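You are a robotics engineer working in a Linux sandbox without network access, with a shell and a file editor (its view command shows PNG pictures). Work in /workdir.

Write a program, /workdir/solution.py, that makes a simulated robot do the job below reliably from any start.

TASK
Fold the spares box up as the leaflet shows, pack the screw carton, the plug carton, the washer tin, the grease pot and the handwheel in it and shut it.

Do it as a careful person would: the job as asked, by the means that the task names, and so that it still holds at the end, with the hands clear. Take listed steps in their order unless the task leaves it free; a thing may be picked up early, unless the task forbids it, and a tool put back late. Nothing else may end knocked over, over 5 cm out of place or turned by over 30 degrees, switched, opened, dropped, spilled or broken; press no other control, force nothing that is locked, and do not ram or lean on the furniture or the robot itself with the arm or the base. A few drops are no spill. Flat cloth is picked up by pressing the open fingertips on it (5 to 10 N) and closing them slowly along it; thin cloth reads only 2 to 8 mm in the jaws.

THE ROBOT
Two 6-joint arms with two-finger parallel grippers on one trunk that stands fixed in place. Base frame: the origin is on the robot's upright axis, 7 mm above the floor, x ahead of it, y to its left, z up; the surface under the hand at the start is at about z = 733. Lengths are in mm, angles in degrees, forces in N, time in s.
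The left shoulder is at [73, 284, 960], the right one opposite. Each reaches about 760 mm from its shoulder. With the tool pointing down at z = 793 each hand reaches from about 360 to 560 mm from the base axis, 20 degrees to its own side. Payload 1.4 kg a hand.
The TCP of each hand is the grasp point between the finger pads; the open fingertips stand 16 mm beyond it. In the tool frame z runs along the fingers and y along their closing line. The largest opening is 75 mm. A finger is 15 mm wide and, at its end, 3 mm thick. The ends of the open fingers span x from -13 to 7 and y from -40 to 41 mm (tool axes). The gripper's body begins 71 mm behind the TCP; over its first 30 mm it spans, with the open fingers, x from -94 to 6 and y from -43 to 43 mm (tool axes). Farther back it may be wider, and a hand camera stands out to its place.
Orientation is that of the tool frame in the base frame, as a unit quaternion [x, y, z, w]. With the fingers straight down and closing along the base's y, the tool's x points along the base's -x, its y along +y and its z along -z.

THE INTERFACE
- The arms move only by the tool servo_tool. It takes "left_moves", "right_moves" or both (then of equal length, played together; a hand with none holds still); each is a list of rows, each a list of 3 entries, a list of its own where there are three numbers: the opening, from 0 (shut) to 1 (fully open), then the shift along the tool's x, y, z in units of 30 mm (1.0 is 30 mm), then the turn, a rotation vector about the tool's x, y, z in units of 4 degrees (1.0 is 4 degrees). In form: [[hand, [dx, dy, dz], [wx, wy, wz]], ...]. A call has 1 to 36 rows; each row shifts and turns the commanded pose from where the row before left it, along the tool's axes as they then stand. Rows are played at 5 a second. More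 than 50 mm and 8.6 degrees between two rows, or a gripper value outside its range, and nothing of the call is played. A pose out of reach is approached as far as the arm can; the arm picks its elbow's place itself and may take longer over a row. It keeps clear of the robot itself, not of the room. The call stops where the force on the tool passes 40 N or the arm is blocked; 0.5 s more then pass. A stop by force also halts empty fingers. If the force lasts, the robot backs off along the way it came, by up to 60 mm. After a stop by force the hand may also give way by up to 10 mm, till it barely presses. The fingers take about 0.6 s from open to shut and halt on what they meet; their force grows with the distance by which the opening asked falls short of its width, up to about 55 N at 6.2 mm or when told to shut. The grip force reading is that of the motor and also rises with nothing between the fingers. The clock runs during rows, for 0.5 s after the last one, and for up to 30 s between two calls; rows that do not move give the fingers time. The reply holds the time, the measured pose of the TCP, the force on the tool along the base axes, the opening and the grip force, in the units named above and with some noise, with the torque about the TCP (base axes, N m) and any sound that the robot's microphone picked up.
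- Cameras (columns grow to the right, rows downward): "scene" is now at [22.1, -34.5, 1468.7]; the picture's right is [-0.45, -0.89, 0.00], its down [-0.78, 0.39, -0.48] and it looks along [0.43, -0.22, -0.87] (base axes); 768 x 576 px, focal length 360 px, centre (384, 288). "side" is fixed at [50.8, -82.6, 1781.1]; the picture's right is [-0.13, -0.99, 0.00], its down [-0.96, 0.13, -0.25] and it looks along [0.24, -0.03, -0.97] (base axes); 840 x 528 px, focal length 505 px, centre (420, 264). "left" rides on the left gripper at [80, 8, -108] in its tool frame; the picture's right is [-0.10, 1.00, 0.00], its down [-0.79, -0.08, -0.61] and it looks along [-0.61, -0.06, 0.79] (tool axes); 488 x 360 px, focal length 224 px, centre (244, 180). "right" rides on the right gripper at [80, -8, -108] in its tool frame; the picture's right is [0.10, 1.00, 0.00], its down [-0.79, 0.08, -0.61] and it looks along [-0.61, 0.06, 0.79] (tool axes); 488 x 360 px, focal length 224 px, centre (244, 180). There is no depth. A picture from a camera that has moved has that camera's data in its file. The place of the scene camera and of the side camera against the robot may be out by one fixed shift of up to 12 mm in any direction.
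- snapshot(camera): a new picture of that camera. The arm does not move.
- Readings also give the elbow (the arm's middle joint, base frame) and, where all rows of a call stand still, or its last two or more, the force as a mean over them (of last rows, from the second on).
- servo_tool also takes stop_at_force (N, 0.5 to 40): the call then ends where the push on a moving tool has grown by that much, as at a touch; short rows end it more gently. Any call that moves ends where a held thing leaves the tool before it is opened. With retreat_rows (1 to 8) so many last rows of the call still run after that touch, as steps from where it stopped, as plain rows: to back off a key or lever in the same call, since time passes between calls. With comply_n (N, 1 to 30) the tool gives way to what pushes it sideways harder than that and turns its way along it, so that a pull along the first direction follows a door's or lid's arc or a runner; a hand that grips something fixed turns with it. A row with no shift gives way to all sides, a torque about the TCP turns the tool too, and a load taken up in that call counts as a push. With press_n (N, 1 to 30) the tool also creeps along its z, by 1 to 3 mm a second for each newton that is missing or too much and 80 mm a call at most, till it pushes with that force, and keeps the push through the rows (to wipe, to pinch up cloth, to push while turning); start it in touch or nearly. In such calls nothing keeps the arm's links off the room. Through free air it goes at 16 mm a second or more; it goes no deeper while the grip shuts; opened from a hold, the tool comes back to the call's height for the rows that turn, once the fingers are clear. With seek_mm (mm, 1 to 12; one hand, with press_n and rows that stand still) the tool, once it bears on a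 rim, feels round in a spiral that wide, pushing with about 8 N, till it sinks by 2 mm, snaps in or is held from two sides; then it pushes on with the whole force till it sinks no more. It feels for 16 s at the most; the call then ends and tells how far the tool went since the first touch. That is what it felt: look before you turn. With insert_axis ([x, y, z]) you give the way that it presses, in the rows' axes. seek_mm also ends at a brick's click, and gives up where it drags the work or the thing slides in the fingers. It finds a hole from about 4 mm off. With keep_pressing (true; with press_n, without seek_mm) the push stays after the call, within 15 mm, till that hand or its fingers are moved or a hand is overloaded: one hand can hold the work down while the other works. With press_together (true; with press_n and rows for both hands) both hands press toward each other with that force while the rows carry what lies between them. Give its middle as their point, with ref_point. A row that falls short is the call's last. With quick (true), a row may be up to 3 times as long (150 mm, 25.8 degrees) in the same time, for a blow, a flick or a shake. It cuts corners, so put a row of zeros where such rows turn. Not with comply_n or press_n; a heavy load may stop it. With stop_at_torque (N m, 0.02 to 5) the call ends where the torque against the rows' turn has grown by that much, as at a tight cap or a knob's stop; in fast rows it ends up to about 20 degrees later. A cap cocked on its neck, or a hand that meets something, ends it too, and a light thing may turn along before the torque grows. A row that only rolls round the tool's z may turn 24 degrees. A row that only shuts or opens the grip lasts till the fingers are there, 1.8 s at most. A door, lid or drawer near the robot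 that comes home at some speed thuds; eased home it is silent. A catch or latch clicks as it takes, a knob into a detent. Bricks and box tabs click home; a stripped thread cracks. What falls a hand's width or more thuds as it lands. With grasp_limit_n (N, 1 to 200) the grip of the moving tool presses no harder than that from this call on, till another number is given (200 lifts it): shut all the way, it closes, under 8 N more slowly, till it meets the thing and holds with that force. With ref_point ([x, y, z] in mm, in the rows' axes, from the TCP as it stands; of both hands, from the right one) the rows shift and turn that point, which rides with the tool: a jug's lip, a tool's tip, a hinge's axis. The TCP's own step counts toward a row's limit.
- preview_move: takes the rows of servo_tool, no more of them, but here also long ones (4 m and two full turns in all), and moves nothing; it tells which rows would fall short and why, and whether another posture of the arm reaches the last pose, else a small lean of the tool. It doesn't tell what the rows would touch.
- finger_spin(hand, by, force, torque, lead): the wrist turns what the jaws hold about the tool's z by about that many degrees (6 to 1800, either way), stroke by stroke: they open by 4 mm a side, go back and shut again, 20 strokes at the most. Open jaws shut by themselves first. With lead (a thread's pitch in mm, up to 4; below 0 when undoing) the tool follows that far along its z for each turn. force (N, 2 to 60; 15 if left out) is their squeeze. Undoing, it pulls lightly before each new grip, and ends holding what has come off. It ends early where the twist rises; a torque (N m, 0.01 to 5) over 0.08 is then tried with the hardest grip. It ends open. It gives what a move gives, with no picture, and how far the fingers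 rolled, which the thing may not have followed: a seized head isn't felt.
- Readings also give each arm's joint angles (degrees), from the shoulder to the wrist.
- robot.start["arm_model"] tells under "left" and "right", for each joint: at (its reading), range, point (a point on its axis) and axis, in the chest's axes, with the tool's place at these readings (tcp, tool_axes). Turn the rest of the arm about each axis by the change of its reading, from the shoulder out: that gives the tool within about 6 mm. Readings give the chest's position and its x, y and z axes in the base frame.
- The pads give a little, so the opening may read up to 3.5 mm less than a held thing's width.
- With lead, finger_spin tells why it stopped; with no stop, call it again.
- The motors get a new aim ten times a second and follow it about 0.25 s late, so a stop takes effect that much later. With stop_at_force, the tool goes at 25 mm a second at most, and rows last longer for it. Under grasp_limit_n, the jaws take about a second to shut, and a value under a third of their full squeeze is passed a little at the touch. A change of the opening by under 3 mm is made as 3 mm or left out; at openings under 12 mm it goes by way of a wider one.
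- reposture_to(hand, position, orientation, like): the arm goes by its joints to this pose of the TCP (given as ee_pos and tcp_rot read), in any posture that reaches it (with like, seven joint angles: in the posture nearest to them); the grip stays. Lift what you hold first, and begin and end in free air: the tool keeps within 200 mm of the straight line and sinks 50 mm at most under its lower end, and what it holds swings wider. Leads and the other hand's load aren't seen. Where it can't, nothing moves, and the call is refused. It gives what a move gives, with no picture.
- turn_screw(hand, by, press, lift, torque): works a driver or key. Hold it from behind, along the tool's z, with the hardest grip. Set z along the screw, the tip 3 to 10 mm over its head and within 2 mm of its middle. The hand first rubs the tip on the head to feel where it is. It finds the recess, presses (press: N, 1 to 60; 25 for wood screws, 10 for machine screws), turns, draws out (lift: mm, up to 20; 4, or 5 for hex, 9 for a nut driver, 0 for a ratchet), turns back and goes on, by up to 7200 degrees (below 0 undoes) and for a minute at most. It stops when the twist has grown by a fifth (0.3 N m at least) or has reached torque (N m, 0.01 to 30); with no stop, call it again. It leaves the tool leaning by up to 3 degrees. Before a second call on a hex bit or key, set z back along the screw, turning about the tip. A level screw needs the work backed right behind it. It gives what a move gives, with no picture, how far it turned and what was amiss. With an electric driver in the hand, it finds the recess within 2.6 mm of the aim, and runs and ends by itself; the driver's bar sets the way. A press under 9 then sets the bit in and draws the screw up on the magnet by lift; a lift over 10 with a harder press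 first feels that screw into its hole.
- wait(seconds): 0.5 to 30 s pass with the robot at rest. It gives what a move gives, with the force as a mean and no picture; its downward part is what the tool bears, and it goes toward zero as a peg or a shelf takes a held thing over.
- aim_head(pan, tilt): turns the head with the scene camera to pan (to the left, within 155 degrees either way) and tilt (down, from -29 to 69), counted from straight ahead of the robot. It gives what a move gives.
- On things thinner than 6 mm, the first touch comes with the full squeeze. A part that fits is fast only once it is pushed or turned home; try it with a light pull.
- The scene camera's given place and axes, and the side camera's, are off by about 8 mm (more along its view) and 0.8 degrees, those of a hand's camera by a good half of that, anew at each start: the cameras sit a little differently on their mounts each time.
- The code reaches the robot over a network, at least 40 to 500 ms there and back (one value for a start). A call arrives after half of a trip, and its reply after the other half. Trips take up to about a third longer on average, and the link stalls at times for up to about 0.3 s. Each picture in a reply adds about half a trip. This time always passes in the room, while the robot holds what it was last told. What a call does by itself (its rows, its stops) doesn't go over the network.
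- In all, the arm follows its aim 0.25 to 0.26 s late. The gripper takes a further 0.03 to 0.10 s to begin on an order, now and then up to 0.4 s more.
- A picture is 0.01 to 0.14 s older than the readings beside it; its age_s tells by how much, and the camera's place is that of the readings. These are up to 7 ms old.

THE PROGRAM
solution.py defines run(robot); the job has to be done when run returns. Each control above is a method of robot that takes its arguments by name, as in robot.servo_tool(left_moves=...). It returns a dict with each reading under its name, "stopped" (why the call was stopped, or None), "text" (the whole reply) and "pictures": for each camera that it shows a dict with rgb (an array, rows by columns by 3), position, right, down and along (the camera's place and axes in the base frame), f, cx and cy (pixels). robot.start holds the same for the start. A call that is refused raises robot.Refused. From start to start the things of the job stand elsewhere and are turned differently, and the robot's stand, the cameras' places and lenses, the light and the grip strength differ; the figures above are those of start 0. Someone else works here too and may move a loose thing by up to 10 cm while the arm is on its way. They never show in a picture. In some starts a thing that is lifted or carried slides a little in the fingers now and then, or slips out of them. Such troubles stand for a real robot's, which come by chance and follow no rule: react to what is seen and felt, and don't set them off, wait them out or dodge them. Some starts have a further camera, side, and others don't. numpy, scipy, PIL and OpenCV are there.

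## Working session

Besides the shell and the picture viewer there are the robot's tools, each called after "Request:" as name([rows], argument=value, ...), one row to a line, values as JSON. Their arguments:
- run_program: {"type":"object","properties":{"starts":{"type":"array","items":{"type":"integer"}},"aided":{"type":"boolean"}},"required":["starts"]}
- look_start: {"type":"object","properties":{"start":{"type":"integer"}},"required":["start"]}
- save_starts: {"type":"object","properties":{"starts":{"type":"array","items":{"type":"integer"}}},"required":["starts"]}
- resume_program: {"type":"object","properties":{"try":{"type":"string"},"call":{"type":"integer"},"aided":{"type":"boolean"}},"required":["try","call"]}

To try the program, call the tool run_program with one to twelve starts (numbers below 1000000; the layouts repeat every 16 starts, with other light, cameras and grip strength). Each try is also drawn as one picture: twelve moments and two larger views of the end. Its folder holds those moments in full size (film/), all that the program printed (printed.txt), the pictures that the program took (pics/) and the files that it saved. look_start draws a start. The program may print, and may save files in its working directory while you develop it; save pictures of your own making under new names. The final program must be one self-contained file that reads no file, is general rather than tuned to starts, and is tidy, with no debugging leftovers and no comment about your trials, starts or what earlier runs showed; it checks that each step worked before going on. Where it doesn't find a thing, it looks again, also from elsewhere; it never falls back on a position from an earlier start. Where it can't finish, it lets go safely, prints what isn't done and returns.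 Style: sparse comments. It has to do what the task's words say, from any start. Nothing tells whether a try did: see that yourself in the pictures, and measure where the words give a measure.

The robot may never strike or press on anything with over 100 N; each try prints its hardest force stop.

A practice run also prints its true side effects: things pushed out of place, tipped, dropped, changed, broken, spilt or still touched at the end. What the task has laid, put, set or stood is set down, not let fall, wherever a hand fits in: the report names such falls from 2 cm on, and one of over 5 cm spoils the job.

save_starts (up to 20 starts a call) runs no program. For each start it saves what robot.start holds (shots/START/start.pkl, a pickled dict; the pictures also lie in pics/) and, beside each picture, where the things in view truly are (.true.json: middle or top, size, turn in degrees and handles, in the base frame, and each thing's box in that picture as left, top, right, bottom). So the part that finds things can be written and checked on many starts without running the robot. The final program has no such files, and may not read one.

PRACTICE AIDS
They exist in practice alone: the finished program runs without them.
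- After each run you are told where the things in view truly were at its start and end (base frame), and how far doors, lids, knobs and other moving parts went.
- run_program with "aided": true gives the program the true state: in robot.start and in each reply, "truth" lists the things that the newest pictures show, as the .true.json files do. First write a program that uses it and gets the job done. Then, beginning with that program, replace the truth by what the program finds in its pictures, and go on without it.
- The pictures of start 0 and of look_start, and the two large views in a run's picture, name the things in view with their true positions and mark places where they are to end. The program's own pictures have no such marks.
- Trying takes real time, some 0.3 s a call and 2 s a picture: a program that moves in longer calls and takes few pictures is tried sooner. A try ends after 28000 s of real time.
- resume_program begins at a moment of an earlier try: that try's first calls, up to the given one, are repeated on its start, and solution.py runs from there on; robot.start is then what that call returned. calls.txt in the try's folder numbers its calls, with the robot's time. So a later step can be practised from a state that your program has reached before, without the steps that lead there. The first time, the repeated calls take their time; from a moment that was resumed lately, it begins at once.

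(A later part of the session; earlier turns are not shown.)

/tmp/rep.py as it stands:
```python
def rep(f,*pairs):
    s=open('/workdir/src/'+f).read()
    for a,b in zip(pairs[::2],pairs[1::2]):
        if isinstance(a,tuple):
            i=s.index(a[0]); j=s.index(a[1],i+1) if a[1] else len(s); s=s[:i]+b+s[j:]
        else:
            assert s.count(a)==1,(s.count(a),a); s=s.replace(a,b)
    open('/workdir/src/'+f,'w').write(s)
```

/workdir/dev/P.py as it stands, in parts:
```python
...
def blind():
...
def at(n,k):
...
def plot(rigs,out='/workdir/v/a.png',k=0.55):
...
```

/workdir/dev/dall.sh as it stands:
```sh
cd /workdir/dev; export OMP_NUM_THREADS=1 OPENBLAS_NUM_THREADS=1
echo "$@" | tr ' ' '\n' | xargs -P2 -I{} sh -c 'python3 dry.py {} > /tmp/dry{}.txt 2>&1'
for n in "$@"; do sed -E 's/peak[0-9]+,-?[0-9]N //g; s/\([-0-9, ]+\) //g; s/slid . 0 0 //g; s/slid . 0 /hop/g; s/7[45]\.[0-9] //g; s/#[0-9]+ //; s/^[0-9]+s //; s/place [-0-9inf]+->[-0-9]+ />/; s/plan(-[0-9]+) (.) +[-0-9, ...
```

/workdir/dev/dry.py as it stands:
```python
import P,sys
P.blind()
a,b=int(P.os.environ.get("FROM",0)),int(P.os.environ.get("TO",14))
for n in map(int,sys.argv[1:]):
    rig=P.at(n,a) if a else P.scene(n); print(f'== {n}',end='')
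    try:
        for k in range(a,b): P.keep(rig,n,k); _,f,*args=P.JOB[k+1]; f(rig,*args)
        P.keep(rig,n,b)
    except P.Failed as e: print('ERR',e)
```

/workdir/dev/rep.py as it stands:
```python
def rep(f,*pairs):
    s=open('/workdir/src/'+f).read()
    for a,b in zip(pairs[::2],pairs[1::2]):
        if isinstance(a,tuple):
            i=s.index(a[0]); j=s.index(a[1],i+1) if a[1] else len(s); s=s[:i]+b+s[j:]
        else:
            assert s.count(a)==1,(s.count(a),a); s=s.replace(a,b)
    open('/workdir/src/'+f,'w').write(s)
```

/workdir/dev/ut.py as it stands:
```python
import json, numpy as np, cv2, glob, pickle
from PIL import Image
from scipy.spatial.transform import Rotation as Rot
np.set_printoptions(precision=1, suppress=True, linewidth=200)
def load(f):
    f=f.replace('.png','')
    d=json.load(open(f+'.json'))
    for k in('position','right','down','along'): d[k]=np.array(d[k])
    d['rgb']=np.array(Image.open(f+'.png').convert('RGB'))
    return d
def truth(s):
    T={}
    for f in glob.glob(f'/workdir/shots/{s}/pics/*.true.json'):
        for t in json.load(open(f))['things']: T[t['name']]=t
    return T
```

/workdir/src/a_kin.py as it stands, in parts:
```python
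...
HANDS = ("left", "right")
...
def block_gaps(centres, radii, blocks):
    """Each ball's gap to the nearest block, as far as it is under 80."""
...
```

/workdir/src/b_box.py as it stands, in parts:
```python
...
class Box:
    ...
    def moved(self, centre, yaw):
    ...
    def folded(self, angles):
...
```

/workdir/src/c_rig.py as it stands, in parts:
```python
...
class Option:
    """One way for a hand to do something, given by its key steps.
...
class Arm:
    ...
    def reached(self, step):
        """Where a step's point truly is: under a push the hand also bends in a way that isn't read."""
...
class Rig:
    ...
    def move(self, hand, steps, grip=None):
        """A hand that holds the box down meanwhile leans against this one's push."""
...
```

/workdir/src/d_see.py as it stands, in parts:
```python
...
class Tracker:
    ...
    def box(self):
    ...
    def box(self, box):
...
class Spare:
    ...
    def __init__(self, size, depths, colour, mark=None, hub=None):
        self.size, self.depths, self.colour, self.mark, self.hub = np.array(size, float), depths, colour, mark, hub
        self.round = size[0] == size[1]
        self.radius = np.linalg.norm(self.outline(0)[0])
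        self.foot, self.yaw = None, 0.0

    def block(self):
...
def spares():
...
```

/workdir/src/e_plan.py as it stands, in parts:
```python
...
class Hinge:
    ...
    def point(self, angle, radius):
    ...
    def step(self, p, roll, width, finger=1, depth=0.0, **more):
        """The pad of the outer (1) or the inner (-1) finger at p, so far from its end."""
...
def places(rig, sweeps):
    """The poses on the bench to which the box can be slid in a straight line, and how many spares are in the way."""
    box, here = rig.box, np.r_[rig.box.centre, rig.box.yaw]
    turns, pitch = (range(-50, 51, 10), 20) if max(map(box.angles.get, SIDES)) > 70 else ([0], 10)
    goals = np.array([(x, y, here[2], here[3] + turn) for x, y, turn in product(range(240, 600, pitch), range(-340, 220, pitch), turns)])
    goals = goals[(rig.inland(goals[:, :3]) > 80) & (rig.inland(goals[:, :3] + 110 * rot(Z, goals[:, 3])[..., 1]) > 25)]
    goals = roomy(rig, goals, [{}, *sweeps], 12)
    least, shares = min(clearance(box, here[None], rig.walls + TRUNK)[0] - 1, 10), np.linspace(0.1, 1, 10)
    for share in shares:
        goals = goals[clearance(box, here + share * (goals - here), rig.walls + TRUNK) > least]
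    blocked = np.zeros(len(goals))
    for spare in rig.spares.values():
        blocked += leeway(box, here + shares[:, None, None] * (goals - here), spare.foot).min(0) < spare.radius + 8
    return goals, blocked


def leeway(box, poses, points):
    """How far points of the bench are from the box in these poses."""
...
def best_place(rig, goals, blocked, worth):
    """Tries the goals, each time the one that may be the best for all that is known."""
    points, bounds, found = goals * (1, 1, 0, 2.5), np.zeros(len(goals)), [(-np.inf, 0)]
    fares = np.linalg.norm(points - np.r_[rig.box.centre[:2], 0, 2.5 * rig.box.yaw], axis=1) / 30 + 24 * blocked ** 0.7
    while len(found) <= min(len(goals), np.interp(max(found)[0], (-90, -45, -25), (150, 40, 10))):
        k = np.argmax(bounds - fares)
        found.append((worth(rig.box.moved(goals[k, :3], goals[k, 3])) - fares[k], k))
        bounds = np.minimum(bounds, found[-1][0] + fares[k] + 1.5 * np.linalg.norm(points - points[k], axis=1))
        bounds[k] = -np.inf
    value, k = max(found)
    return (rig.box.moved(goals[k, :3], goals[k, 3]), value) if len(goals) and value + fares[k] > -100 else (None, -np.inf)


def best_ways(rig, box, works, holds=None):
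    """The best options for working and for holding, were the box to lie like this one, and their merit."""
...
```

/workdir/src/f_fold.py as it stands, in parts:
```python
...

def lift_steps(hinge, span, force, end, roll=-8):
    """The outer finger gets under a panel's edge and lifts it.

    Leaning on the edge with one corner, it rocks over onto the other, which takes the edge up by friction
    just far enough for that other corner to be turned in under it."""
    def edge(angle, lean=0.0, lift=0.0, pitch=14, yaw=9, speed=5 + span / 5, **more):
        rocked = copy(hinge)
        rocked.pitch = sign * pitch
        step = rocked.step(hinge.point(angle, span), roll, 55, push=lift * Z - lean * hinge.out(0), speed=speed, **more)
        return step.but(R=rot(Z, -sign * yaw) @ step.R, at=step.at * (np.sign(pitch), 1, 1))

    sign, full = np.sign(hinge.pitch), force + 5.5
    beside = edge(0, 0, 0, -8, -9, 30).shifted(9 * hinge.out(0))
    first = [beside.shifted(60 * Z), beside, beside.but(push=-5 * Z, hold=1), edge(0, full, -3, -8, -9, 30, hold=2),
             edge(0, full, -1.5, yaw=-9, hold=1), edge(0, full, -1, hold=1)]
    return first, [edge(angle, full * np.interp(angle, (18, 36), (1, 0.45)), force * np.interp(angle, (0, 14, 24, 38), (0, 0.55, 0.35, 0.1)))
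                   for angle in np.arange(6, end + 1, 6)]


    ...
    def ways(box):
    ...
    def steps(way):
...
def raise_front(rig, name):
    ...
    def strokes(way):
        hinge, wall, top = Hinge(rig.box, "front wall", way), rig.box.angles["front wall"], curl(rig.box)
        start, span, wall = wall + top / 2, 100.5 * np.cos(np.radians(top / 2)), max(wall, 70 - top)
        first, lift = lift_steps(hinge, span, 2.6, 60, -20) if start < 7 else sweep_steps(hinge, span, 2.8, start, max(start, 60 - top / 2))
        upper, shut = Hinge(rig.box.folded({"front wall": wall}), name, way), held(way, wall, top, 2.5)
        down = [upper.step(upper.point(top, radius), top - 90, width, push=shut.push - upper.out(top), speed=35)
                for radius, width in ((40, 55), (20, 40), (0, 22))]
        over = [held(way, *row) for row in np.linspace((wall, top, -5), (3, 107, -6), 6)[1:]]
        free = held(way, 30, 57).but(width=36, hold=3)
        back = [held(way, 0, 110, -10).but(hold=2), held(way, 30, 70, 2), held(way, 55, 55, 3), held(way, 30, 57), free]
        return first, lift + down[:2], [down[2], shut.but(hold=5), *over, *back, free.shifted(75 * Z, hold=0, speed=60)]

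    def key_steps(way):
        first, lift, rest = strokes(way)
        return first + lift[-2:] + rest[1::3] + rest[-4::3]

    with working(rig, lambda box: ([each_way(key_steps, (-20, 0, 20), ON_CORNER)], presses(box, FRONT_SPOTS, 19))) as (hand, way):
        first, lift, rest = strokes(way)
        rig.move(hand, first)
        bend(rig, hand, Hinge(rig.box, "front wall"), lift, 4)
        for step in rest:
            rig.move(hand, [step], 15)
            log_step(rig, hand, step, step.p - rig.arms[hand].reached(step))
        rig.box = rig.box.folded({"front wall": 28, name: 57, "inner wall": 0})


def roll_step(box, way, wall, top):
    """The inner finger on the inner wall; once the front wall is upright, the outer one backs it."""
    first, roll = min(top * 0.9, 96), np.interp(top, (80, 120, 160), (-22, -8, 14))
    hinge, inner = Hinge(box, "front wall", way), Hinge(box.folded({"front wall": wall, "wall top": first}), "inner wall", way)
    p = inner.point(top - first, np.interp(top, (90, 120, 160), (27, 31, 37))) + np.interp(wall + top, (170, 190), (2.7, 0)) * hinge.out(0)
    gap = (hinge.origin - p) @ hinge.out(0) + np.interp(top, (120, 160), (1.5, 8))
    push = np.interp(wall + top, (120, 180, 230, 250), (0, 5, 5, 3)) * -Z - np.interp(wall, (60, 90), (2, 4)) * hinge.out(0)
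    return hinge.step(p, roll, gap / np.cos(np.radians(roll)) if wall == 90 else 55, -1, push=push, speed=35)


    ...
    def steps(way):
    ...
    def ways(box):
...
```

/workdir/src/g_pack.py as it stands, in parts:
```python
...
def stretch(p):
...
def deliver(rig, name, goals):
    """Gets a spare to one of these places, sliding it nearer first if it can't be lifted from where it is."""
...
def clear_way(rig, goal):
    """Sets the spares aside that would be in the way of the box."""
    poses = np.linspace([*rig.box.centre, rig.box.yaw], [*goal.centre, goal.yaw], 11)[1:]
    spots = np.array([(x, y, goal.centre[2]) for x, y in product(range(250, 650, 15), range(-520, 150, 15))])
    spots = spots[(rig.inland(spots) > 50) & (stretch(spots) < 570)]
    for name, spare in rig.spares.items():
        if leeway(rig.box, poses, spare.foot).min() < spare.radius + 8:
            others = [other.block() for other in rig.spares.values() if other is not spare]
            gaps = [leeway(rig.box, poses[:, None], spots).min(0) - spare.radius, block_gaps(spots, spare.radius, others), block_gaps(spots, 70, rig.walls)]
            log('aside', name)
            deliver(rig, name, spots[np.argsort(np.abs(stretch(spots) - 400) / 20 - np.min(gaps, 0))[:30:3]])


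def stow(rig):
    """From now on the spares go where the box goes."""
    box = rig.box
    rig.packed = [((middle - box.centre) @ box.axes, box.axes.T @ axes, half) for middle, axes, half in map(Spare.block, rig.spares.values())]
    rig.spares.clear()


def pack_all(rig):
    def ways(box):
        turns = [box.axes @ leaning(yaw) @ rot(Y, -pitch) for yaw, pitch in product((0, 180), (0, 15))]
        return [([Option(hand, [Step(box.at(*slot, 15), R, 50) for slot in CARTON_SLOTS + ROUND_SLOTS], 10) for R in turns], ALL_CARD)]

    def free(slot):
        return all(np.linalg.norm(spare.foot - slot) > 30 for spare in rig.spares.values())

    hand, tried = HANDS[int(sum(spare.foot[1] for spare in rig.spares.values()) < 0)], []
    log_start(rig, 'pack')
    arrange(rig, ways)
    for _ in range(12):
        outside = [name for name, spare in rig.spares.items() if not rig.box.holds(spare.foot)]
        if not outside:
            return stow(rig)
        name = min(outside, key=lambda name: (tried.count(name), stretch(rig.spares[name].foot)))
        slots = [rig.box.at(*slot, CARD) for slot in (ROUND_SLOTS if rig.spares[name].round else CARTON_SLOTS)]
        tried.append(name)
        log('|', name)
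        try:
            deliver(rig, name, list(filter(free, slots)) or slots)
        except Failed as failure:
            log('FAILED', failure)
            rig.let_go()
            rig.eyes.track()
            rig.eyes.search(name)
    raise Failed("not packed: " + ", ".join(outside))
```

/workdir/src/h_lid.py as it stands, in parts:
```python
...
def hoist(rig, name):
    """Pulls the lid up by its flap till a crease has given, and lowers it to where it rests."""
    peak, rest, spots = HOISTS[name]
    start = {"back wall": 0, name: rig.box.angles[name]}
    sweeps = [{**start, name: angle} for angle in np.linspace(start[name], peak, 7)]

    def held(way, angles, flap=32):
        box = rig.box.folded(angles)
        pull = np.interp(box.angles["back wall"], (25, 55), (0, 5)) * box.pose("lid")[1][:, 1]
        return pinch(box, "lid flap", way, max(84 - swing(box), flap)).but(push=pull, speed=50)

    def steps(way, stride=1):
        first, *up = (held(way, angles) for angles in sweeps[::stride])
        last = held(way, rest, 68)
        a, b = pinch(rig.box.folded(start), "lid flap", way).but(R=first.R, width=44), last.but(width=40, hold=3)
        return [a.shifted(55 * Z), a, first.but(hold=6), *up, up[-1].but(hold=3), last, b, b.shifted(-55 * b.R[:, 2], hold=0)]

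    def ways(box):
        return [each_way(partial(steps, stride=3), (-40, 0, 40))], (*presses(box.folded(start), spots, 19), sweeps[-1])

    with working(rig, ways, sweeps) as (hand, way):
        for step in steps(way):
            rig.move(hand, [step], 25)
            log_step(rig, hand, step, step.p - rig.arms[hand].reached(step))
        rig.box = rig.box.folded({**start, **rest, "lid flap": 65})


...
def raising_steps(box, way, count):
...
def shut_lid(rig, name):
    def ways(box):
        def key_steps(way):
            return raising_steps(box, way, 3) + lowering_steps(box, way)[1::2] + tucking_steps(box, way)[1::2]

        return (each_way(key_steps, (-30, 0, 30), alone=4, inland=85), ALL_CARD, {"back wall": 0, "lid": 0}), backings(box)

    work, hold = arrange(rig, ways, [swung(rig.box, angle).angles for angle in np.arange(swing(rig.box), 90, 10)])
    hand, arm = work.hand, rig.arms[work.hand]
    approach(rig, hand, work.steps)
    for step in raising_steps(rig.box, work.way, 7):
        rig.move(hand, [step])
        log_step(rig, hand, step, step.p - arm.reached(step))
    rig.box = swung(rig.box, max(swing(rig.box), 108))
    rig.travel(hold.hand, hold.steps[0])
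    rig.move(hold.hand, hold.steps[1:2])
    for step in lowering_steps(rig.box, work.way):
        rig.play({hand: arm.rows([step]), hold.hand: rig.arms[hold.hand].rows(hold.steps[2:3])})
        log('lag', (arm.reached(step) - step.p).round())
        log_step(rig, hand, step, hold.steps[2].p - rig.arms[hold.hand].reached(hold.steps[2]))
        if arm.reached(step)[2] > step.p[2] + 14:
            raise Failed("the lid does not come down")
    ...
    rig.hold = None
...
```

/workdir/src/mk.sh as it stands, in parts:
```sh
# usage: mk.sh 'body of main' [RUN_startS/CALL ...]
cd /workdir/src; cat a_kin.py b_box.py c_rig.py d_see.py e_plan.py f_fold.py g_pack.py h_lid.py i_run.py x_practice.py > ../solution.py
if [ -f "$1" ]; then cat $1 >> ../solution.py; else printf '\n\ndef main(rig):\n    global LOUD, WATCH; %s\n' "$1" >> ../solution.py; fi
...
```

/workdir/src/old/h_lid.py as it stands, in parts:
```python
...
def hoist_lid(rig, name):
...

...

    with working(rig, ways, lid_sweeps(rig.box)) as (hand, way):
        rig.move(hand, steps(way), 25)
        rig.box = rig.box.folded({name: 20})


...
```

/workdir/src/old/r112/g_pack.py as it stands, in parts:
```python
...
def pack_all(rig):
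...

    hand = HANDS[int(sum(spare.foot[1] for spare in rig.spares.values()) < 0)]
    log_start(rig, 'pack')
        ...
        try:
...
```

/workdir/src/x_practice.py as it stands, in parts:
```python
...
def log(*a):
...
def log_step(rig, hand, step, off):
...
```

```bash
cd /workdir/dev; python3 - <<'E'
from rep import rep
rep('f_fold.py','def lift_steps(hinge, span, force, end, roll=-8):','def lift_steps(hinge, span, force, end):','hinge.point(angle, span), roll, 55, push=lift','hinge.point(angle, span), -8, 55, push=lift',
'2.6, 60, -20)','2.6, 60)','max(wall, 70 - top)','max(wall, 78 - top)',
'np.interp(top, (80, 120, 160), (-22, -8, 14))','max(np.interp(top, (80, 120, 160), (-22, -8, 14)), -wall / 4)')
rep('e_plan.py','(-90, -45, -25), (150, 40, 10)','(-160, -90, -45, -25), (600, 150, 40, 10)')
E
python3 - <<'E'
import P
from P import *
blind()
class Got(Exception): pass
def grab(rig,ways,sweeps=()): raise Got(ways)
P.arrange=grab
for n in (11,15):
  rig=at(n,5)
  for f in (P.raise_front,P.lock_front):
    try: f(rig,'wall top')
    except Got as g: ways=g.args[0]
    o=ways(rig.box); G,B=places(rig,()); t=time.time(); sel=np.arange(0,len(G),7); V=np.array([best_ways(rig,rig.box.moved(g[:3],g[3]),o[0])[2] for g in G[sel]])
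    print(n,f.__name__,len(G),(V>-150).mean().round(2),(V>-30).mean().round(2),'blocked',np.bincount(B[sel][V>-30].astype(int)),G[sel][V>-30].min(0),G[sel][V>-30].max(0),round(time.time()-t))
    rig.box=rig.box.folded({'front wall':20,'wall top':56})
E
```

```text
11 raise_front 694 0.04 0.03 blocked [1 0 1 1] [320. -20. 745.  38.] [340.  60. 745.  38.] 0
11 lock_front 784 0.17 0.16 blocked [4 5 8 1] [ 320. -140.  745.   28.] [480.  60. 745.  58.] 0
15 raise_front 694 0.05 0.05 blocked [4 0 1] [280.  40. 735.  39.] [340. 180. 735.  79.] 0
15 lock_front 785 0.34 0.33 blocked [13 19  3  2] [ 280. -120.  735.   19.] [480. 200. 735.  79.] 0
```

```bash
cd /workdir/dev; cat > lim.py <<'E'
import P
from P import *
blind()
class Got(Exception): pass
def grab(rig,ways,sweeps=()): raise Got(ways)
def ways_of(rig,f,name):
    old=P.arrange; P.arrange=grab
    try: f(rig,name)
    except Got as g: return g.args[0]
    finally: P.arrange=old
def frac(rig,opts,G,*rest): return round(float(np.mean([best_ways(rig,rig.box.moved(g[:3],g[3]),(opts,*rest))[2]>-150 for g in G])),2)
def sub(opts,ks): return [Option(o.hand,[o.steps[k] for k in ks],o.cost,o.way) for o in opts]
E
python3 - <<'E'
from lim import *
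for n in (11,15):
    rig=at(n,5); opts=ways_of(rig,P.raise_front,'wall top')(rig.box)[0][0]; G=places(rig,())[0][::7]; N=len(opts[0].steps)
    print(n,rig.box.centre,rig.box.yaw,[frac(rig,sub(opts,[k]),G) for k in range(N)])
print([((s.p-rig.box.centre)@rig.box.axes)[1:].round().tolist() for s in opts[0].steps])
E
```

```text
11 [500. -40. 745.] 78.0 [0.15, 0.14, 0.12, 0.14, 0.2, 0.18, 0.55, 0.54, 0.51, 0.68, 0.77, 0.51, 0.89, 0.48]
15 [460.  20. 735.] 49.0 [0.24, 0.24, 0.22, 0.22, 0.32, 0.31, 0.71, 0.71, 0.7, 0.79, 0.86, 0.71, 0.91, 0.66]
[[-201.0, 60.0], [-201.0, 0.0], [-201.0, 0.0], [-192.0, 0.0], [-192.0, 0.0], [-192.0, 0.0], [-112.0, 89.0], [-107.0, 69.0], [-102.0, 49.0], [-133.0, 27.0], [-141.0, 1.0], [-134.0, 25.0], [-120.0, 41.0], [-134.0, 100.0]]
```

```bash
cd /workdir/dev; FROM=5 TO=8 timeout 575 sh dall.sh 0 1 2 3 4 5 6 7 8 9 10 11 12 13 14 15 | sed -E 's/ +/ /g; s/(carton|handwheel|tin|pot) //g; s/\| //g' | grep . | cut -c1-200
```

```text
== 0 wt -22r wt -20r -4l -4l -20r p >360,40,56 -27r -31 -26 -26 -32 -15 
== 1 wt >400,-40,20 aside draw -21 aside draw CANNOT PACK -20r wt -24r -7l -4l -24r p -27r -22 -44 -45 -61 draw draw -16 
== 2 wt >300,200,19 -25r wt -28r -4l -29l -28r p >380,60,69 -27r -17 -24 -28 -31 -13 
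== 3 wt >300,120,17 -26r wt -22r -4l -29l -22r p >400,0,17 -27r -28 -59 -22 -18 draw -35 
== 4 wt >380,-40,30 aside draw -22 -21r wt -21r -7l -4l -21r p -30l -13 -36 -39 -37 draw -39 
== 5 wt >320,160,20 -20r wt -24r -4l -10l -24r p >340,100,70 -27r -9 -25 -33 -54 draw -42 
== 6 wt >340,40,31 -28r wt -25r -4l -5l -25r p >380,0,31 -27r -27 -24 -24 -42 draw -14 
== 7 wt >340,80,22 aside -20 -25r wt -28r -4l -5l -28r p >340,80,62 -27r -27 -25 -29 -39 draw -31 
== 8 wt >320,60,29 -28r wt -28r -4l -8l -28r p >360,60,39 -27r draw CANNOT PACK -10 -25 -44 -38 
== 9 wt >300,120,66 -65l wt >360,20,36 -22r -4l -4l -22r p -30r -19 draw -27 -30 -24 draw -15 
== 10 wt >300,120,65 -44l wt >400,40,45 -31r -5l -4l -31r p -27r -20 -10 draw -24 draw -34 draw -35 
== 11 wt >340,60,38 -34r wt -24r -4l -5l -24r p >360,40,48 -27r -17 -10 -24 -40 draw -29 
== 12 wt >320,60,34 -32r wt -28r -4l -5l -28r p >400,0,34 -27r -19 -26 -24 draw -18 draw -36 
== 13 wt >340,40,35 -27r wt -22r -4l -5l -22r p >340,40,55 -27r -26 -34 -14 -48 draw -31 
== 14 wt >360,80,30 -24r wt -20r -4l -4l -20r p >420,0,30 -27r -17 draw -26 -43 draw draw -36 draw -14 
== 15 wt >320,140,59 -53l wt >360,80,39 -21r -4l -4l -21r p -36r -19 -24 -38 draw -14 draw -38 
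```

```bash
cd /workdir/dev; grep -o "aside [a-z]* [a-z]*" /tmp/dry1.txt | tr '\n' ';'; grep -o "| [a-z ]*CANNOT" /tmp/dry8.txt; python3 - <<'E'
from lim import *
r8=at(8,7); r8.box=r8.box.moved([360,60,r8.box.centre[2]],39)
plot([at(1,5),r8],k=0.6)
E
```

```text
aside screw carton;aside plug carton;| screw carton draw CANNOT
```

View /workdir/v/a.png

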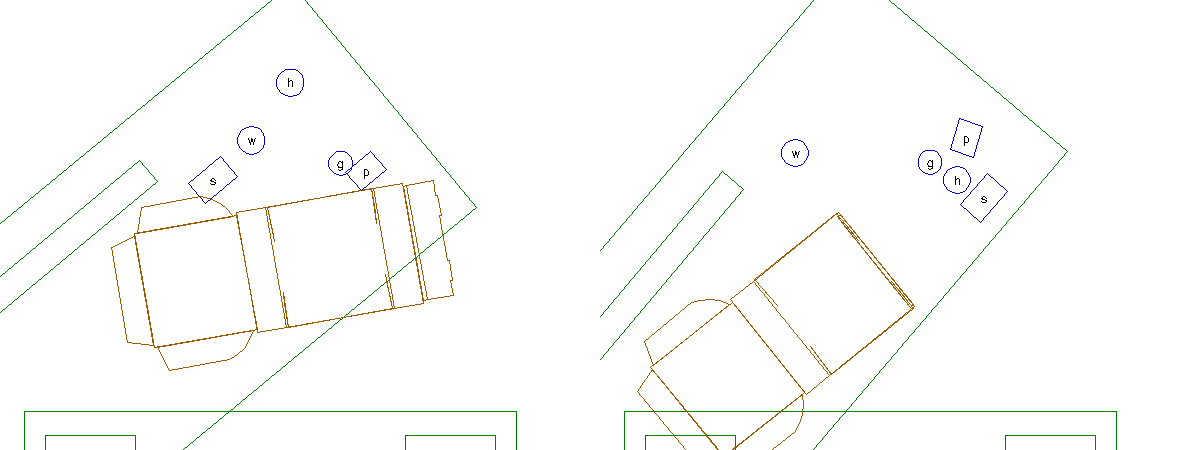

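```bash
cd /workdir/dev; python3 - <<'E'
from rep import rep
rep('d_see.py','self.foot, self.yaw = None, 0.0','self.foot, self.yaw, self.tries = None, 0.0, 0')
rep('e_plan.py','''        blocked += leeway(box, here + shares[:, None, None] * (goals - here), spare.foot).min(0) < spare.radius + 8''',
'''        gaps = leeway(box, here + shares[:, None, None] * (goals - here), spare.foot).min(0)
        blocked += (gaps < spare.radius + 8) * (1 + 4 * spare.tries)''')
rep('g_pack.py',('        if leeway(rig.box, poses, spare.foot).min() < spare.radius + 8:','\n\ndef stow'),'''        if leeway(rig.box, poses, spare.foot).min() < spare.radius + 8 and spare.tries < 2:
            others = [other.block() for other in rig.spares.values() if other is not spare]
            gaps = [leeway(rig.box, poses[:, None], spots).min(0) - spare.radius, 2 * block_gaps(spots, spare.radius + 18, others),
                    block_gaps(spots, 70, rig.walls)]
            log('aside', name)
            spare.tries += 1
            deliver(rig, name, spots[np.argsort(np.abs(stretch(spots) - 400) / 20 - np.min(gaps, 0))[:30:3]])
            spare.tries = 0
''','''    hand, tried = HANDS[int(sum(spare.foot[1] for spare in rig.spares.values()) < 0)], []''','''    hand = HANDS[int(sum(spare.foot[1] for spare in rig.spares.values()) < 0)]''',
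'(tried.count(name), stretch','(rig.spares[name].tries, stretch','        tried.append(name)','        rig.spares[name].tries += 1')
rep('f_fold.py','''        for step in rest:
            rig.move(hand, [step], 15)
            log_step(rig, hand, step, step.p - rig.arms[hand].reached(step))
        rig.box = rig.box.folded({"front wall": 28, name: 57, "inner wall": 0})''','''        rig.move(hand, rest, 15)
        rig.box = rig.box.folded({"front wall": 20, name: 54, "inner wall": 2})''')
rep('h_lid.py','''        for step in steps(way):
            rig.move(hand, [step], 25)
            log_step(rig, hand, step, step.p - rig.arms[hand].reached(step))
''','''        rig.move(hand, steps(way), 25)
''','''    for step in raising_steps(rig.box, work.way, 7):
        rig.move(hand, [step])
        log_step(rig, hand, step, step.p - arm.reached(step))
''','''    rig.move(hand, raising_steps(rig.box, work.way, 7))
''')
E
FROM=3 TO=8 sh dall.sh 1 8 | sed -E 's/ +/ /g; s/(carton|handwheel|tin|pot) //g; s/\| //g' | grep . | cut -c1-300; cd ../src; sh mk.sh 'job(rig)'; mkdir -p old/r133; cp *.py old/r133
```

```text
== 1 lbe >420,-100,10 aside -23 aside -22 -36l rbe >420,-100,20 -50l wt >360,20,30 aside -27 aside draw -25 -21r wt -22r -4l -4l -22r p -43r draw -31 -35 -30 -58 draw -15 
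== 8 lbe >440,80,49 aside -16 aside draw -11 -38r rbe -42l wt >360,40,29 aside -10 -24r wt -22r -8l -4l -22r p -38r -28 -24 -34 -42 
```

Request:
run_program(starts=[0,1,3,4,5,6,7,8,10,11,14,15], aided=true)

```text
start 0: the program ran to its end; ended at 2357 s after 1090 calls; force stops 0; side effects: none; picture: runs/133_start0/film.png
truly, at the start (base frame, mm): spares box middle [368.0, -37.0, 734.0], turned -4.0 degrees; screw carton middle [322.0, -375.0, 744.0], turned 122.0 degrees; spares box inside top [368.0, -36.0, 736.0], turned -4.0 degrees; plug carton middle [238.0, -275.0, 744.0], turned -54.0 degrees; washer tin middle [456.0, -385.0, 743.0], turned 40.0 degrees; grease pot middle [239.0, -363.0, 745.0], turned 86.0 degrees; handwheel middle [570.0, -415.0, 745.0], turned -75.0 degrees; spares box left side middle [242.0, -28.0, 734.0], turned to 0.0 degrees (shut 90.0, open 0.0); spares box left back ear middle [251.0, 88.0, 734.0], turned to 0.0 degrees (shut 90.0, open 0.0); spares box left front ear middle [233.0, -145.0, 734.0], turned to -0.0 degrees (shut 90.0, open 0.0); spares box back wall middle [377.0, 79.0, 734.0], turned to -0.0 degrees (shut 90.0, open 0.0); spares box front wall middle [359.0, -153.0, 734.0], turned to -0.0 degrees (shut 90.0, open 0.0); spares box inner wall middle [355.0, -208.0, 734.0], turned to 0.0 degrees (shut 90.0, open 0.0); spares box wall top middle [357.0, -181.0, 734.0], turned to -0.0 degrees (shut 90.0, open 0.0); spares box left lid wing middle [269.0, 201.0, 734.0], turned to 0.0 degrees (shut 90.0, open 0.0); spares box right side middle [494.0, -47.0, 734.0], turned to 0.0 degrees (shut 90.0, open 0.0)
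truly, at the end (base frame, mm): spares box middle [286.0, -171.0, 734.0], turned -9.0 degrees; screw carton middle [242.0, -190.0, 747.0], turned 173.0 degrees; spares box inside top [286.0, -170.0, 736.0], turned -9.0 degrees; plug carton middle [325.0, -197.0, 747.0], turned -34.0 degrees; washer tin middle [295.0, -106.0, 746.0], turned 94.0 degrees; grease pot middle [240.0, -122.0, 748.0], turned 18.0 degrees; handwheel middle [356.0, -121.0, 748.0], turned -48.0 degrees; spares box wall top middle [271.0, -259.0, 784.0], turned to 79.5 degrees (shut 90.0, open 0.0); spares box front wall middle [271.0, -262.0, 759.0], turned to 89.5 degrees (shut 90.0, open 0.0); spares box inner wall middle [272.0, -255.0, 761.0], turned to 99.6 degrees (shut 90.0, open 0.0); spares box lid flap middle [273.0, -250.0, 757.0], turned to 85.2 degrees (shut 90.0, open 0.0); spares box left front ear middle [200.0, -247.0, 759.0], turned to 89.6 degrees (shut 90.0, open 0.0); spares box right front ear middle [343.0, -270.0, 759.0], turned to 89.6 degrees (shut 90.0, open 0.0); spares box lid middle [287.0, -164.0, 780.0], turned to 94.6 degrees (shut 90.0, open 0.0); spares box left lid wing middle [191.0, -151.0, 761.0], turned to 91.4 degrees (shut 90.0, open 0.0); spares box left side middle [186.0, -155.0, 759.0], turned to 89.6 degrees (shut 90.0, open 0.0)
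truly, parts that move: spares box left side turns from 90 (shut) to 0 (open) degrees: 0 at the start, 0 to 159.4 on the way, 89.6 at the end; spares box left back ear turns from 90 (shut) to 0 (open) degrees: 0 at the start, -71.3 to 160.4 on the way, 89.6 at the end; spares box left front ear turns from 90 (shut) to 0 (open) degrees: -0 at the start, -71.3 to 159.5 on the way, 89.6 at the end; spares box back wall turns from 90 (shut) to 0 (open) degrees: -0 at the start, -1 to 90.5 on the way, 87.6 at the end; spares box front wall turns from 90 (shut) to 0 (open) degrees: -0 at the start, -3.6 to 90.7 on the way, 89.5 at the end; spares box inner wall turns from 90 (shut) to 0 (open) degrees: 0 at the start, 0 to 110.2 on the way, 99.6 at the end; spares box wall top turns from 90 (shut) to 0 (open) degrees: -0 at the start, -0.2 to 98 on the way, 79.5 at the end; spares box left lid wing turns from 90 (shut) to 0 (open) degrees: 0 at the start, 0 to 168.5 on the way, 91.4 at the end

start 1: the program ran to its end; ended at 1995 s after 890 calls; force stops 0; side effects: none; picture: runs/133_start1/film.png
truly, at the start (base frame, mm): spares box middle [330.0, 161.0, 736.0], turned 40.0 degrees; screw carton middle [421.0, -96.0, 745.0], turned -42.0 degrees; spares box inside top [329.0, 163.0, 737.0], turned 40.0 degrees; plug carton middle [535.0, -1.0, 745.0], turned 167.0 degrees; washer tin middle [616.0, 31.0, 744.0], turned 161.0 degrees; grease pot middle [578.0, -118.0, 746.0], turned -61.0 degrees; handwheel middle [712.0, -34.0, 746.0], turned -94.0 degrees; spares box left side middle [233.0, 81.0, 736.0], turned to 0.0 degrees (shut 90.0, open 0.0); spares box left front ear middle [308.0, -10.0, 736.0], turned to -0.0 degrees (shut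 90.0, open 0.0); spares box back wall middle [255.0, 251.0, 736.0], turned to -0.0 degrees (shut 90.0, open 0.0); spares box left back ear middle [159.0, 170.0, 736.0], turned to 0.0 degrees (shut 90.0, open 0.0); spares box front wall middle [404.0, 72.0, 736.0], turned to -0.0 degrees (shut 90.0, open 0.0); spares box wall top middle [422.0, 51.0, 736.0], turned to -0.0 degrees (shut 90.0, open 0.0); spares box right side middle [427.0, 242.0, 736.0], turned to 0.0 degrees (shut 90.0, open 0.0); leaflet middle [451.0, 390.0, 881.0], turned -50.0 degrees; spares box inner wall middle [439.0, 30.0, 736.0], turned to 0.0 degrees (shut 90.0, open 0.0)
truly, at the end (base frame, mm): spares box middle [407.0, -22.0, 736.0], turned 56.0 degrees; screw carton middle [403.0, -76.0, 748.0], turned 85.0 degrees; spares box inside top [406.0, -21.0, 737.0], turned 56.0 degrees; plug carton middle [449.0, -10.0, 748.0], turned -154.0 degrees; washer tin middle [399.0, 43.0, 747.0], turned -172.0 degrees; grease pot middle [353.0, 4.0, 749.0], turned 25.0 degrees; handwheel middle [791.0, -42.0, 746.0], turned -96.0 degrees; leaflet middle [455.0, 394.0, 881.0], turned -48.0 degrees; spares box right lid wing middle [280.0, 202.0, 736.0], turned to 0.4 degrees (shut 90.0, open 0.0); spares box lid flap middle [129.0, 163.0, 736.0], turned to 0.1 degrees (shut 90.0, open 0.0); spares box left side middle [351.0, -106.0, 760.0], turned to 90.3 degrees (shut 90.0, open 0.0); spares box lid middle [218.0, 104.0, 736.0], turned to 0.0 degrees (shut 90.0, open 0.0); spares box right back ear middle [371.0, 91.0, 760.0], turned to 80.7 degrees (shut 90.0, open 0.0); spares box left front ear middle [441.0, -131.0, 760.0], turned to 89.6 degrees (shut 90.0, open 0.0); spares box left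 back ear middle [291.0, -34.0, 760.0], turned to 85.5 degrees (shut 90.0, open 0.0); spares box back wall middle [310.0, 42.0, 736.0], turned to -0.0 degrees (shut 90.0, open 0.0)
truly, parts that move: spares box left side turns from 90 (shut) to 0 (open) degrees: 0 at the start, 0 to 151 on the way, 90.3 at the end; spares box left front ear turns from 90 (shut) to 0 (open) degrees: -0 at the start, -43.1 to 156.4 on the way, 89.6 at the end; spares box back wall turns from 90 (shut) to 0 (open) degrees: -0 at the start, -0.3 to 0.3 on the way, -0 at the end; spares box left back ear turns from 90 (shut) to 0 (open) degrees: 0 at the start, -22.3 to 158.8 on the way, 85.5 at the end; spares box front wall turns from 90 (shut) to 0 (open) degrees: -0 at the start, -0.9 to 90.5 on the way, 89.5 at the end; spares box wall top turns from 90 (shut) to 0 (open) degrees: -0 at the start, -0.2 to 98.6 on the way, 79.8 at the end; spares box right side turns from 90 (shut) to 0 (open) degrees: 0 at the start, 0 to 159.9 on the way, 90.2 at the end; spares box inner wall turns from 90 (shut) to 0 (open) degrees: 0 at the start, 0 to 108.3 on the way, 99.2 at the end
ERR Failed('not packed: handwheel') ['job:2179', 'pack_all:1914']

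start 3: the program ran to its end; ended at 1041 s after 465 calls; force stops 0; side effects: none; picture: runs/133_start3/film.png
truly, at the start (base frame, mm): spares box middle [340.0, 200.0, 744.0], turned 67.0 degrees; screw carton middle [456.0, -81.0, 754.0], turned 53.0 degrees; spares box inside top [338.0, 200.0, 746.0], turned 67.0 degrees; plug carton middle [572.0, -178.0, 754.0], turned 119.0 degrees; washer tin middle [692.0, -66.0, 753.0], turned -22.0 degrees; grease pot middle [578.0, -76.0, 755.0], turned 117.0 degrees; handwheel middle [598.0, 23.0, 755.0], turned 178.0 degrees; spares box left side middle [290.0, 84.0, 744.0], turned to 0.0 degrees (shut 90.0, open 0.0); spares box left back ear middle [183.0, 130.0, 744.0], turned to 0.0 degrees (shut 90.0, open 0.0); spares box back wall middle [233.0, 246.0, 744.0], turned to -0.0 degrees (shut 90.0, open 0.0); spares box left front ear middle [397.0, 37.0, 744.0], turned to -0.0 degrees (shut 90.0, open 0.0); spares box front wall middle [446.0, 153.0, 744.0], turned to -0.0 degrees (shut 90.0, open 0.0); spares box wall top middle [472.0, 142.0, 744.0], turned to -0.0 degrees (shut 90.0, open 0.0); spares box inner wall middle [497.0, 132.0, 744.0], turned to -0.0 degrees (shut 90.0, open 0.0); spares box right side middle [390.0, 315.0, 744.0], turned to 0.0 degrees (shut 90.0, open 0.0); spares box right back ear middle [284.0, 361.0, 744.0], turned to 0.0 degrees (shut 90.0, open 0.0)
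truly, at the end (base frame, mm): spares box middle [357.0, 143.0, 744.0], turned 58.0 degrees; screw carton middle [481.0, -177.0, 754.0], turned 48.0 degrees; spares box inside top [355.0, 144.0, 746.0], turned 58.0 degrees; plug carton middle [572.0, -178.0, 754.0], turned 119.0 degrees; washer tin middle [692.0, -66.0, 753.0], turned -22.0 degrees; grease pot middle [578.0, -76.0, 755.0], turned 117.0 degrees; handwheel middle [598.0, 23.0, 755.0], turned 178.0 degrees; spares box right back ear middle [327.0, 301.0, 770.0], turned to -39.2 degrees (shut 90.0, open 0.0); spares box right lid wing middle [224.0, 364.0, 744.0], turned to 0.0 degrees (shut 90.0, open 0.0); spares box lid middle [164.0, 264.0, 744.0], turned to -0.1 degrees (shut 90.0, open 0.0); spares box back wall middle [258.0, 205.0, 744.0], turned to 0.1 degrees (shut 90.0, open 0.0); spares box right side middle [410.0, 227.0, 769.0], turned to 93.2 degrees (shut 90.0, open 0.0); leaflet middle [484.0, 419.0, 890.0], turned -51.0 degrees; spares box left lid wing middle [100.0, 168.0, 744.0], turned to 0.0 degrees (shut 90.0, open 0.0); spares box left back ear middle [191.0, 98.0, 745.0], turned to 0.4 degrees (shut 90.0, open 0.0); spares box right front ear middle [514.0, 184.0, 770.0], turned to -39.1 degrees (shut 90.0, open 0.0)
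truly, parts that move: spares box left side turns from 90 (shut) to 0 (open) degrees: 0 at the start, 0 to 1.1 on the way, 0.7 at the end; spares box left back ear turns from 90 (shut) to 0 (open) degrees: 0 at the start, 0 to 0.5 on the way, 0.4 at the end; spares box back wall turns from 90 (shut) to 0 (open) degrees: -0 at the start, -0.2 to 0.1 on the way, 0.1 at the end; spares box left front ear turns from 90 (shut) to 0 (open) degrees: -0 at the start, -0 to 0.7 on the way, 0.6 at the end; spares box front wall turns from 90 (shut) to 0 (open) degrees: -0 at the start, -0 to 0.3 on the way, 0.2 at the end; spares box wall top turns from 90 (shut) to 0 (open) degrees: -0 at the start, -0 to -0 on the way, 0 at the end; spares box inner wall turns from 90 (shut) to 0 (open) degrees: -0 at the start, -0 to -0 on the way, -0 at the end; spares box right side turns from 90 (shut) to 0 (open) degrees: 0 at the start, 0 to 160.2 on the way, 93.2 at the end
ERR Failed('the left side could not be folded: the finger slipped off the card') ['job:2179', 'fold_sides:1758', 'fold:1753']

start 4: the program ran to its end; ended at 4345 s after 2006 calls; force stops 0; side effects: spares is still touched; picture: runs/133_start4/film.png
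truly, at the start (base frame, mm): spares box middle [277.0, 114.0, 735.0], turned 50.0 degrees; screw carton middle [582.0, 98.0, 744.0], turned -172.0 degrees; spares box inside top [276.0, 115.0, 736.0], turned 50.0 degrees; plug carton middle [528.0, -80.0, 744.0], turned 152.0 degrees; washer tin middle [643.0, -9.0, 743.0], turned -101.0 degrees; grease pot middle [614.0, -111.0, 745.0], turned -165.0 degrees; handwheel middle [527.0, -187.0, 745.0], turned -127.0 degrees; spares box back wall middle [188.0, 188.0, 735.0], turned to -0.0 degrees (shut 90.0, open 0.0); spares box left front ear middle [287.0, -58.0, 735.0], turned to -0.0 degrees (shut 90.0, open 0.0); spares box left side middle [197.0, 16.0, 735.0], turned to 0.0 degrees (shut 90.0, open 0.0); spares box front wall middle [367.0, 39.0, 735.0], turned to -0.0 degrees (shut 90.0, open 0.0); spares box right side middle [358.0, 211.0, 735.0], turned to 0.0 degrees (shut 90.0, open 0.0); spares box wall top middle [388.0, 21.0, 735.0], turned to -0.0 degrees (shut 90.0, open 0.0); spares box right back ear middle [269.0, 284.0, 735.0], turned to 0.0 degrees (shut 90.0, open 0.0); spares box inner wall middle [409.0, 4.0, 735.0], turned to 0.0 degrees (shut 90.0, open 0.0); spares box right front ear middle [448.0, 135.0, 735.0], turned to -0.0 degrees (shut 90.0, open 0.0)
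truly, at the end (base frame, mm): spares box inside top [255.0, 303.0, 808.0], turned 143.0 degrees; spares box right lid wing middle [221.0, 327.0, 904.0], turned to 87.7 degrees (shut 90.0, open 0.0); spares box right side middle [213.0, 338.0, 897.0], turned to 89.5 degrees (shut 90.0, open 0.0); spares box lid middle [283.0, 274.0, 847.0], turned to 87.2 degrees (shut 90.0, open 0.0); spares box back wall middle [213.0, 221.0, 824.0], turned to 86.9 degrees (shut 90.0, open 0.0); leaflet middle [418.0, 381.0, 880.0], turned -41.0 degrees; spares box left lid wing middle [330.0, 245.0, 764.0], turned to 88.0 degrees (shut 90.0, open 0.0); spares box left side middle [326.0, 252.0, 751.0], turned to 90.2 degrees (shut 90.0, open 0.0)
truly, parts that move: spares box back wall turns from 90 (shut) to 0 (open) degrees: -0 at the start, -0.3 to 90.9 on the way, 86.9 at the end; spares box left front ear turns from 90 (shut) to 0 (open) degrees: -0 at the start, -57.9 to 157.1 on the way, 89.9 at the end; spares box left side turns from 90 (shut) to 0 (open) degrees: 0 at the start, 0 to 155.6 on the way, 90.2 at the end; spares box front wall turns from 90 (shut) to 0 (open) degrees: -0 at the start, -2.8 to 90.5 on the way, 89.4 at the end; spares box right side turns from 90 (shut) to 0 (open) degrees: 0 at the start, 0 to 160 on the way, 89.5 at the end; spares box wall top turns from 90 (shut) to 0 (open) degrees: -0 at the start, -0.1 to 98.5 on the way, 83 at the end; spares box right back ear turns from 90 (shut) to 0 (open) degrees: 0 at the start, -75 to 171.1 on the way, 102.1 at the end; spares box inner wall turns from 90 (shut) to 0 (open) degrees: 0 at the start, 0 to 110.7 on the way, 96.1 at the end
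ERR Failed('the box is not to be seen') ['job:2179', 'fold:1747', 'inspect:1139']

start 5: the program ran to its end; ended at 2416 s after 1202 calls; force stops 0; side effects: none; picture: runs/133_start5/film.png
truly, at the start (base frame, mm): spares box middle [350.0, 201.0, 748.0], turned 80.0 degrees; screw carton middle [690.0, -38.0, 758.0], turned 133.0 degrees; spares box inside top [348.0, 201.0, 750.0], turned 80.0 degrees; plug carton middle [627.0, -152.0, 758.0], turned -113.0 degrees; washer tin middle [636.0, 151.0, 757.0], turned 66.0 degrees; grease pot middle [564.0, -89.0, 759.0], turned 107.0 degrees; handwheel middle [475.0, -53.0, 759.0], turned 88.0 degrees; spares box back wall middle [236.0, 221.0, 748.0], turned to -0.0 degrees (shut 90.0, open 0.0); spares box right side middle [372.0, 325.0, 748.0], turned to 0.0 degrees (shut 90.0, open 0.0); leaflet middle [520.0, 396.0, 894.0], turned -45.0 degrees; spares box right back ear middle [258.0, 345.0, 748.0], turned to 0.0 degrees (shut 90.0, open 0.0); spares box front wall middle [465.0, 180.0, 748.0], turned to -0.0 degrees (shut 90.0, open 0.0); spares box left side middle [328.0, 77.0, 748.0], turned to 0.0 degrees (shut 90.0, open 0.0); spares box wall top middle [492.0, 176.0, 748.0], turned to -0.0 degrees (shut 90.0, open 0.0); spares box left back ear middle [214.0, 97.0, 748.0], turned to 0.0 degrees (shut 90.0, open 0.0); spares box right front ear middle [488.0, 304.0, 748.0], turned to -0.0 degrees (shut 90.0, open 0.0)
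truly, at the end (base frame, mm): spares box middle [593.0, -204.0, 748.0], turned 60.0 degrees; screw carton middle [600.0, -250.0, 761.0], turned -126.0 degrees; spares box inside top [591.0, -203.0, 750.0], turned 60.0 degrees; plug carton middle [636.0, -188.0, 761.0], turned -89.0 degrees; washer tin middle [529.0, -231.0, 760.0], turned -53.0 degrees; grease pot middle [589.0, -132.0, 762.0], turned -162.0 degrees; handwheel middle [544.0, -174.0, 762.0], turned 68.0 degrees; leaflet middle [523.0, 398.0, 894.0], turned -45.0 degrees; spares box left lid wing middle [389.0, -197.0, 849.0], turned to 91.4 degrees (shut 90.0, open 0.0); door middle [269.0, -745.0, 1006.0], turned to 0.0 degrees (shut 0.0, open 100.0); spares box lid flap middle [387.0, -84.0, 920.0], turned to 63.5 degrees (shut 90.0, open 0.0); spares box lid middle [427.0, -107.0, 834.0], turned to 28.2 degrees (shut 90.0, open 0.0); spares box left back ear middle [476.0, -222.0, 774.0], turned to 82.2 degrees (shut 90.0, open 0.0); spares box right lid wing middle [486.0, -30.0, 849.0], turned to 90.9 degrees (shut 90.0, open 0.0)
truly, parts that move: spares box back wall turns from 90 (shut) to 0 (open) degrees: -0 at the start, -0.2 to 59.3 on the way, 22.6 at the end; spares box right side turns from 90 (shut) to 0 (open) degrees: 0 at the start, 0 to 147.5 on the way, 88.6 at the end; spares box right back ear turns from 90 (shut) to 0 (open) degrees: 0 at the start, -30.1 to 157.6 on the way, 81.4 at the end; spares box front wall turns from 90 (shut) to 0 (open) degrees: -0 at the start, -5.2 to 90.8 on the way, 89.5 at the end; spares box left side turns from 90 (shut) to 0 (open) degrees: 0 at the start, 0 to 144.6 on the way, 88.7 at the end; spares box wall top turns from 90 (shut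) to 0 (open) degrees: -0 at the start, -0.2 to 98.7 on the way, 79.6 at the end; spares box left back ear turns from 90 (shut) to 0 (open) degrees: 0 at the start, -22.7 to 160.9 on the way, 82.2 at the end; spares box right front ear turns from 90 (shut) to 0 (open) degrees: -0 at the start, -30.2 to 158.2 on the way, 89.6 at the end
ERR Failed('the box is not to be seen') ['job:2179', 'fold:1747', 'inspect:1139']

start 6: the program ran to its end; ended at 2362 s after 1064 calls; force stops 0; side effects: none; picture: runs/133_start6/film.png
truly, at the start (base frame, mm): spares box middle [335.0, 76.0, 745.0], turned 51.0 degrees; screw carton middle [470.0, -177.0, 754.0], turned 123.0 degrees; spares box inside top [333.0, 77.0, 746.0], turned 51.0 degrees; plug carton middle [526.0, -247.0, 754.0], turned 160.0 degrees; washer tin middle [609.0, -49.0, 753.0], turned 41.0 degrees; grease pot middle [671.0, -262.0, 755.0], turned 34.0 degrees; handwheel middle [718.0, -99.0, 755.0], turned 64.0 degrees; spares box left front ear middle [346.0, -96.0, 745.0], turned to -0.0 degrees (shut 90.0, open 0.0); spares box back wall middle [245.0, 149.0, 745.0], turned to -0.0 degrees (shut 90.0, open 0.0); spares box left side middle [255.0, -22.0, 745.0], turned to 0.0 degrees (shut 90.0, open 0.0); spares box front wall middle [425.0, 2.0, 745.0], turned to -0.0 degrees (shut 90.0, open 0.0); spares box right side middle [414.0, 174.0, 745.0], turned to 0.0 degrees (shut 90.0, open 0.0); spares box wall top middle [447.0, -15.0, 745.0], turned to -0.0 degrees (shut 90.0, open 0.0); spares box left back ear middle [165.0, 51.0, 745.0], turned to 0.0 degrees (shut 90.0, open 0.0); spares box right back ear middle [325.0, 246.0, 745.0], turned to 0.0 degrees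 (shut 90.0, open 0.0); spares box right front ear middle [505.0, 99.0, 745.0], turned to -0.0 degrees (shut 90.0, open 0.0)
truly, at the end (base frame, mm): spares box middle [336.0, 59.0, 745.0], turned 38.0 degrees; screw carton middle [469.0, -170.0, 754.0], turned 92.0 degrees; spares box inside top [335.0, 60.0, 746.0], turned 38.0 degrees; plug carton middle [526.0, -247.0, 754.0], turned 160.0 degrees; washer tin middle [612.0, -163.0, 753.0], turned -28.0 degrees; grease pot middle [671.0, -262.0, 755.0], turned 34.0 degrees; handwheel middle [718.0, -99.0, 755.0], turned 64.0 degrees; spares box right lid wing middle [286.0, 312.0, 757.0], turned to -0.7 degrees (shut 90.0, open 0.0); spares box lid middle [196.0, 238.0, 757.0], turned to -2.1 degrees (shut 90.0, open 0.0); spares box lid flap middle [131.0, 321.0, 764.0], turned to -0.6 degrees (shut 90.0, open 0.0); spares box right back ear middle [338.0, 178.0, 770.0], turned to 79.8 degrees (shut 90.0, open 0.0); spares box back wall middle [264.0, 150.0, 748.0], turned to 6.3 degrees (shut 90.0, open 0.0); leaflet middle [496.0, 295.0, 891.0], turned -44.0 degrees; spares box left lid wing middle [103.0, 169.0, 757.0], turned to 0.5 degrees (shut 90.0, open 0.0); spares box left back ear middle [213.0, 91.0, 770.0], turned to 63.2 degrees (shut 90.0, open 0.0); spares box right side middle [417.0, 122.0, 770.0], turned to 87.9 degrees (shut 90.0, open 0.0)
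truly, parts that move: spares box left front ear turns from 90 (shut) to 0 (open) degrees: -0 at the start, -42.2 to 157 on the way, 86.9 at the end; spares box back wall turns from 90 (shut) to 0 (open) degrees: -0 at the start, -0 to 16.7 on the way, 6.3 at the end; spares box left side turns from 90 (shut) to 0 (open) degrees: 0 at the start, 0 to 150.8 on the way, 89.4 at the end; spares box front wall turns from 90 (shut) to 0 (open) degrees: -0 at the start, -2.8 to 90.6 on the way, 52.1 at the end; spares box right side turns from 90 (shut) to 0 (open) degrees: 0 at the start, 0 to 150.7 on the way, 87.9 at the end; spares box wall top turns from 90 (shut) to 0 (open) degrees: -0 at the start, -0.2 to 60 on the way, 29.2 at the end; spares box left back ear turns from 90 (shut) to 0 (open) degrees: 0 at the start, -42.1 to 157.5 on the way, 63.2 at the end; spares box right back ear turns from 90 (shut) to 0 (open) degrees: 0 at the start, -44 to 156.2 on the way, 79.8 at the end
ERR Failed('the inner wall could not be folded: it springs back') ['job:2179', 'fold:1753']

start 7: the program ran to its end; ended at 2498 s after 1205 calls; force stops 0; side effects: none; picture: runs/133_start7/film.png
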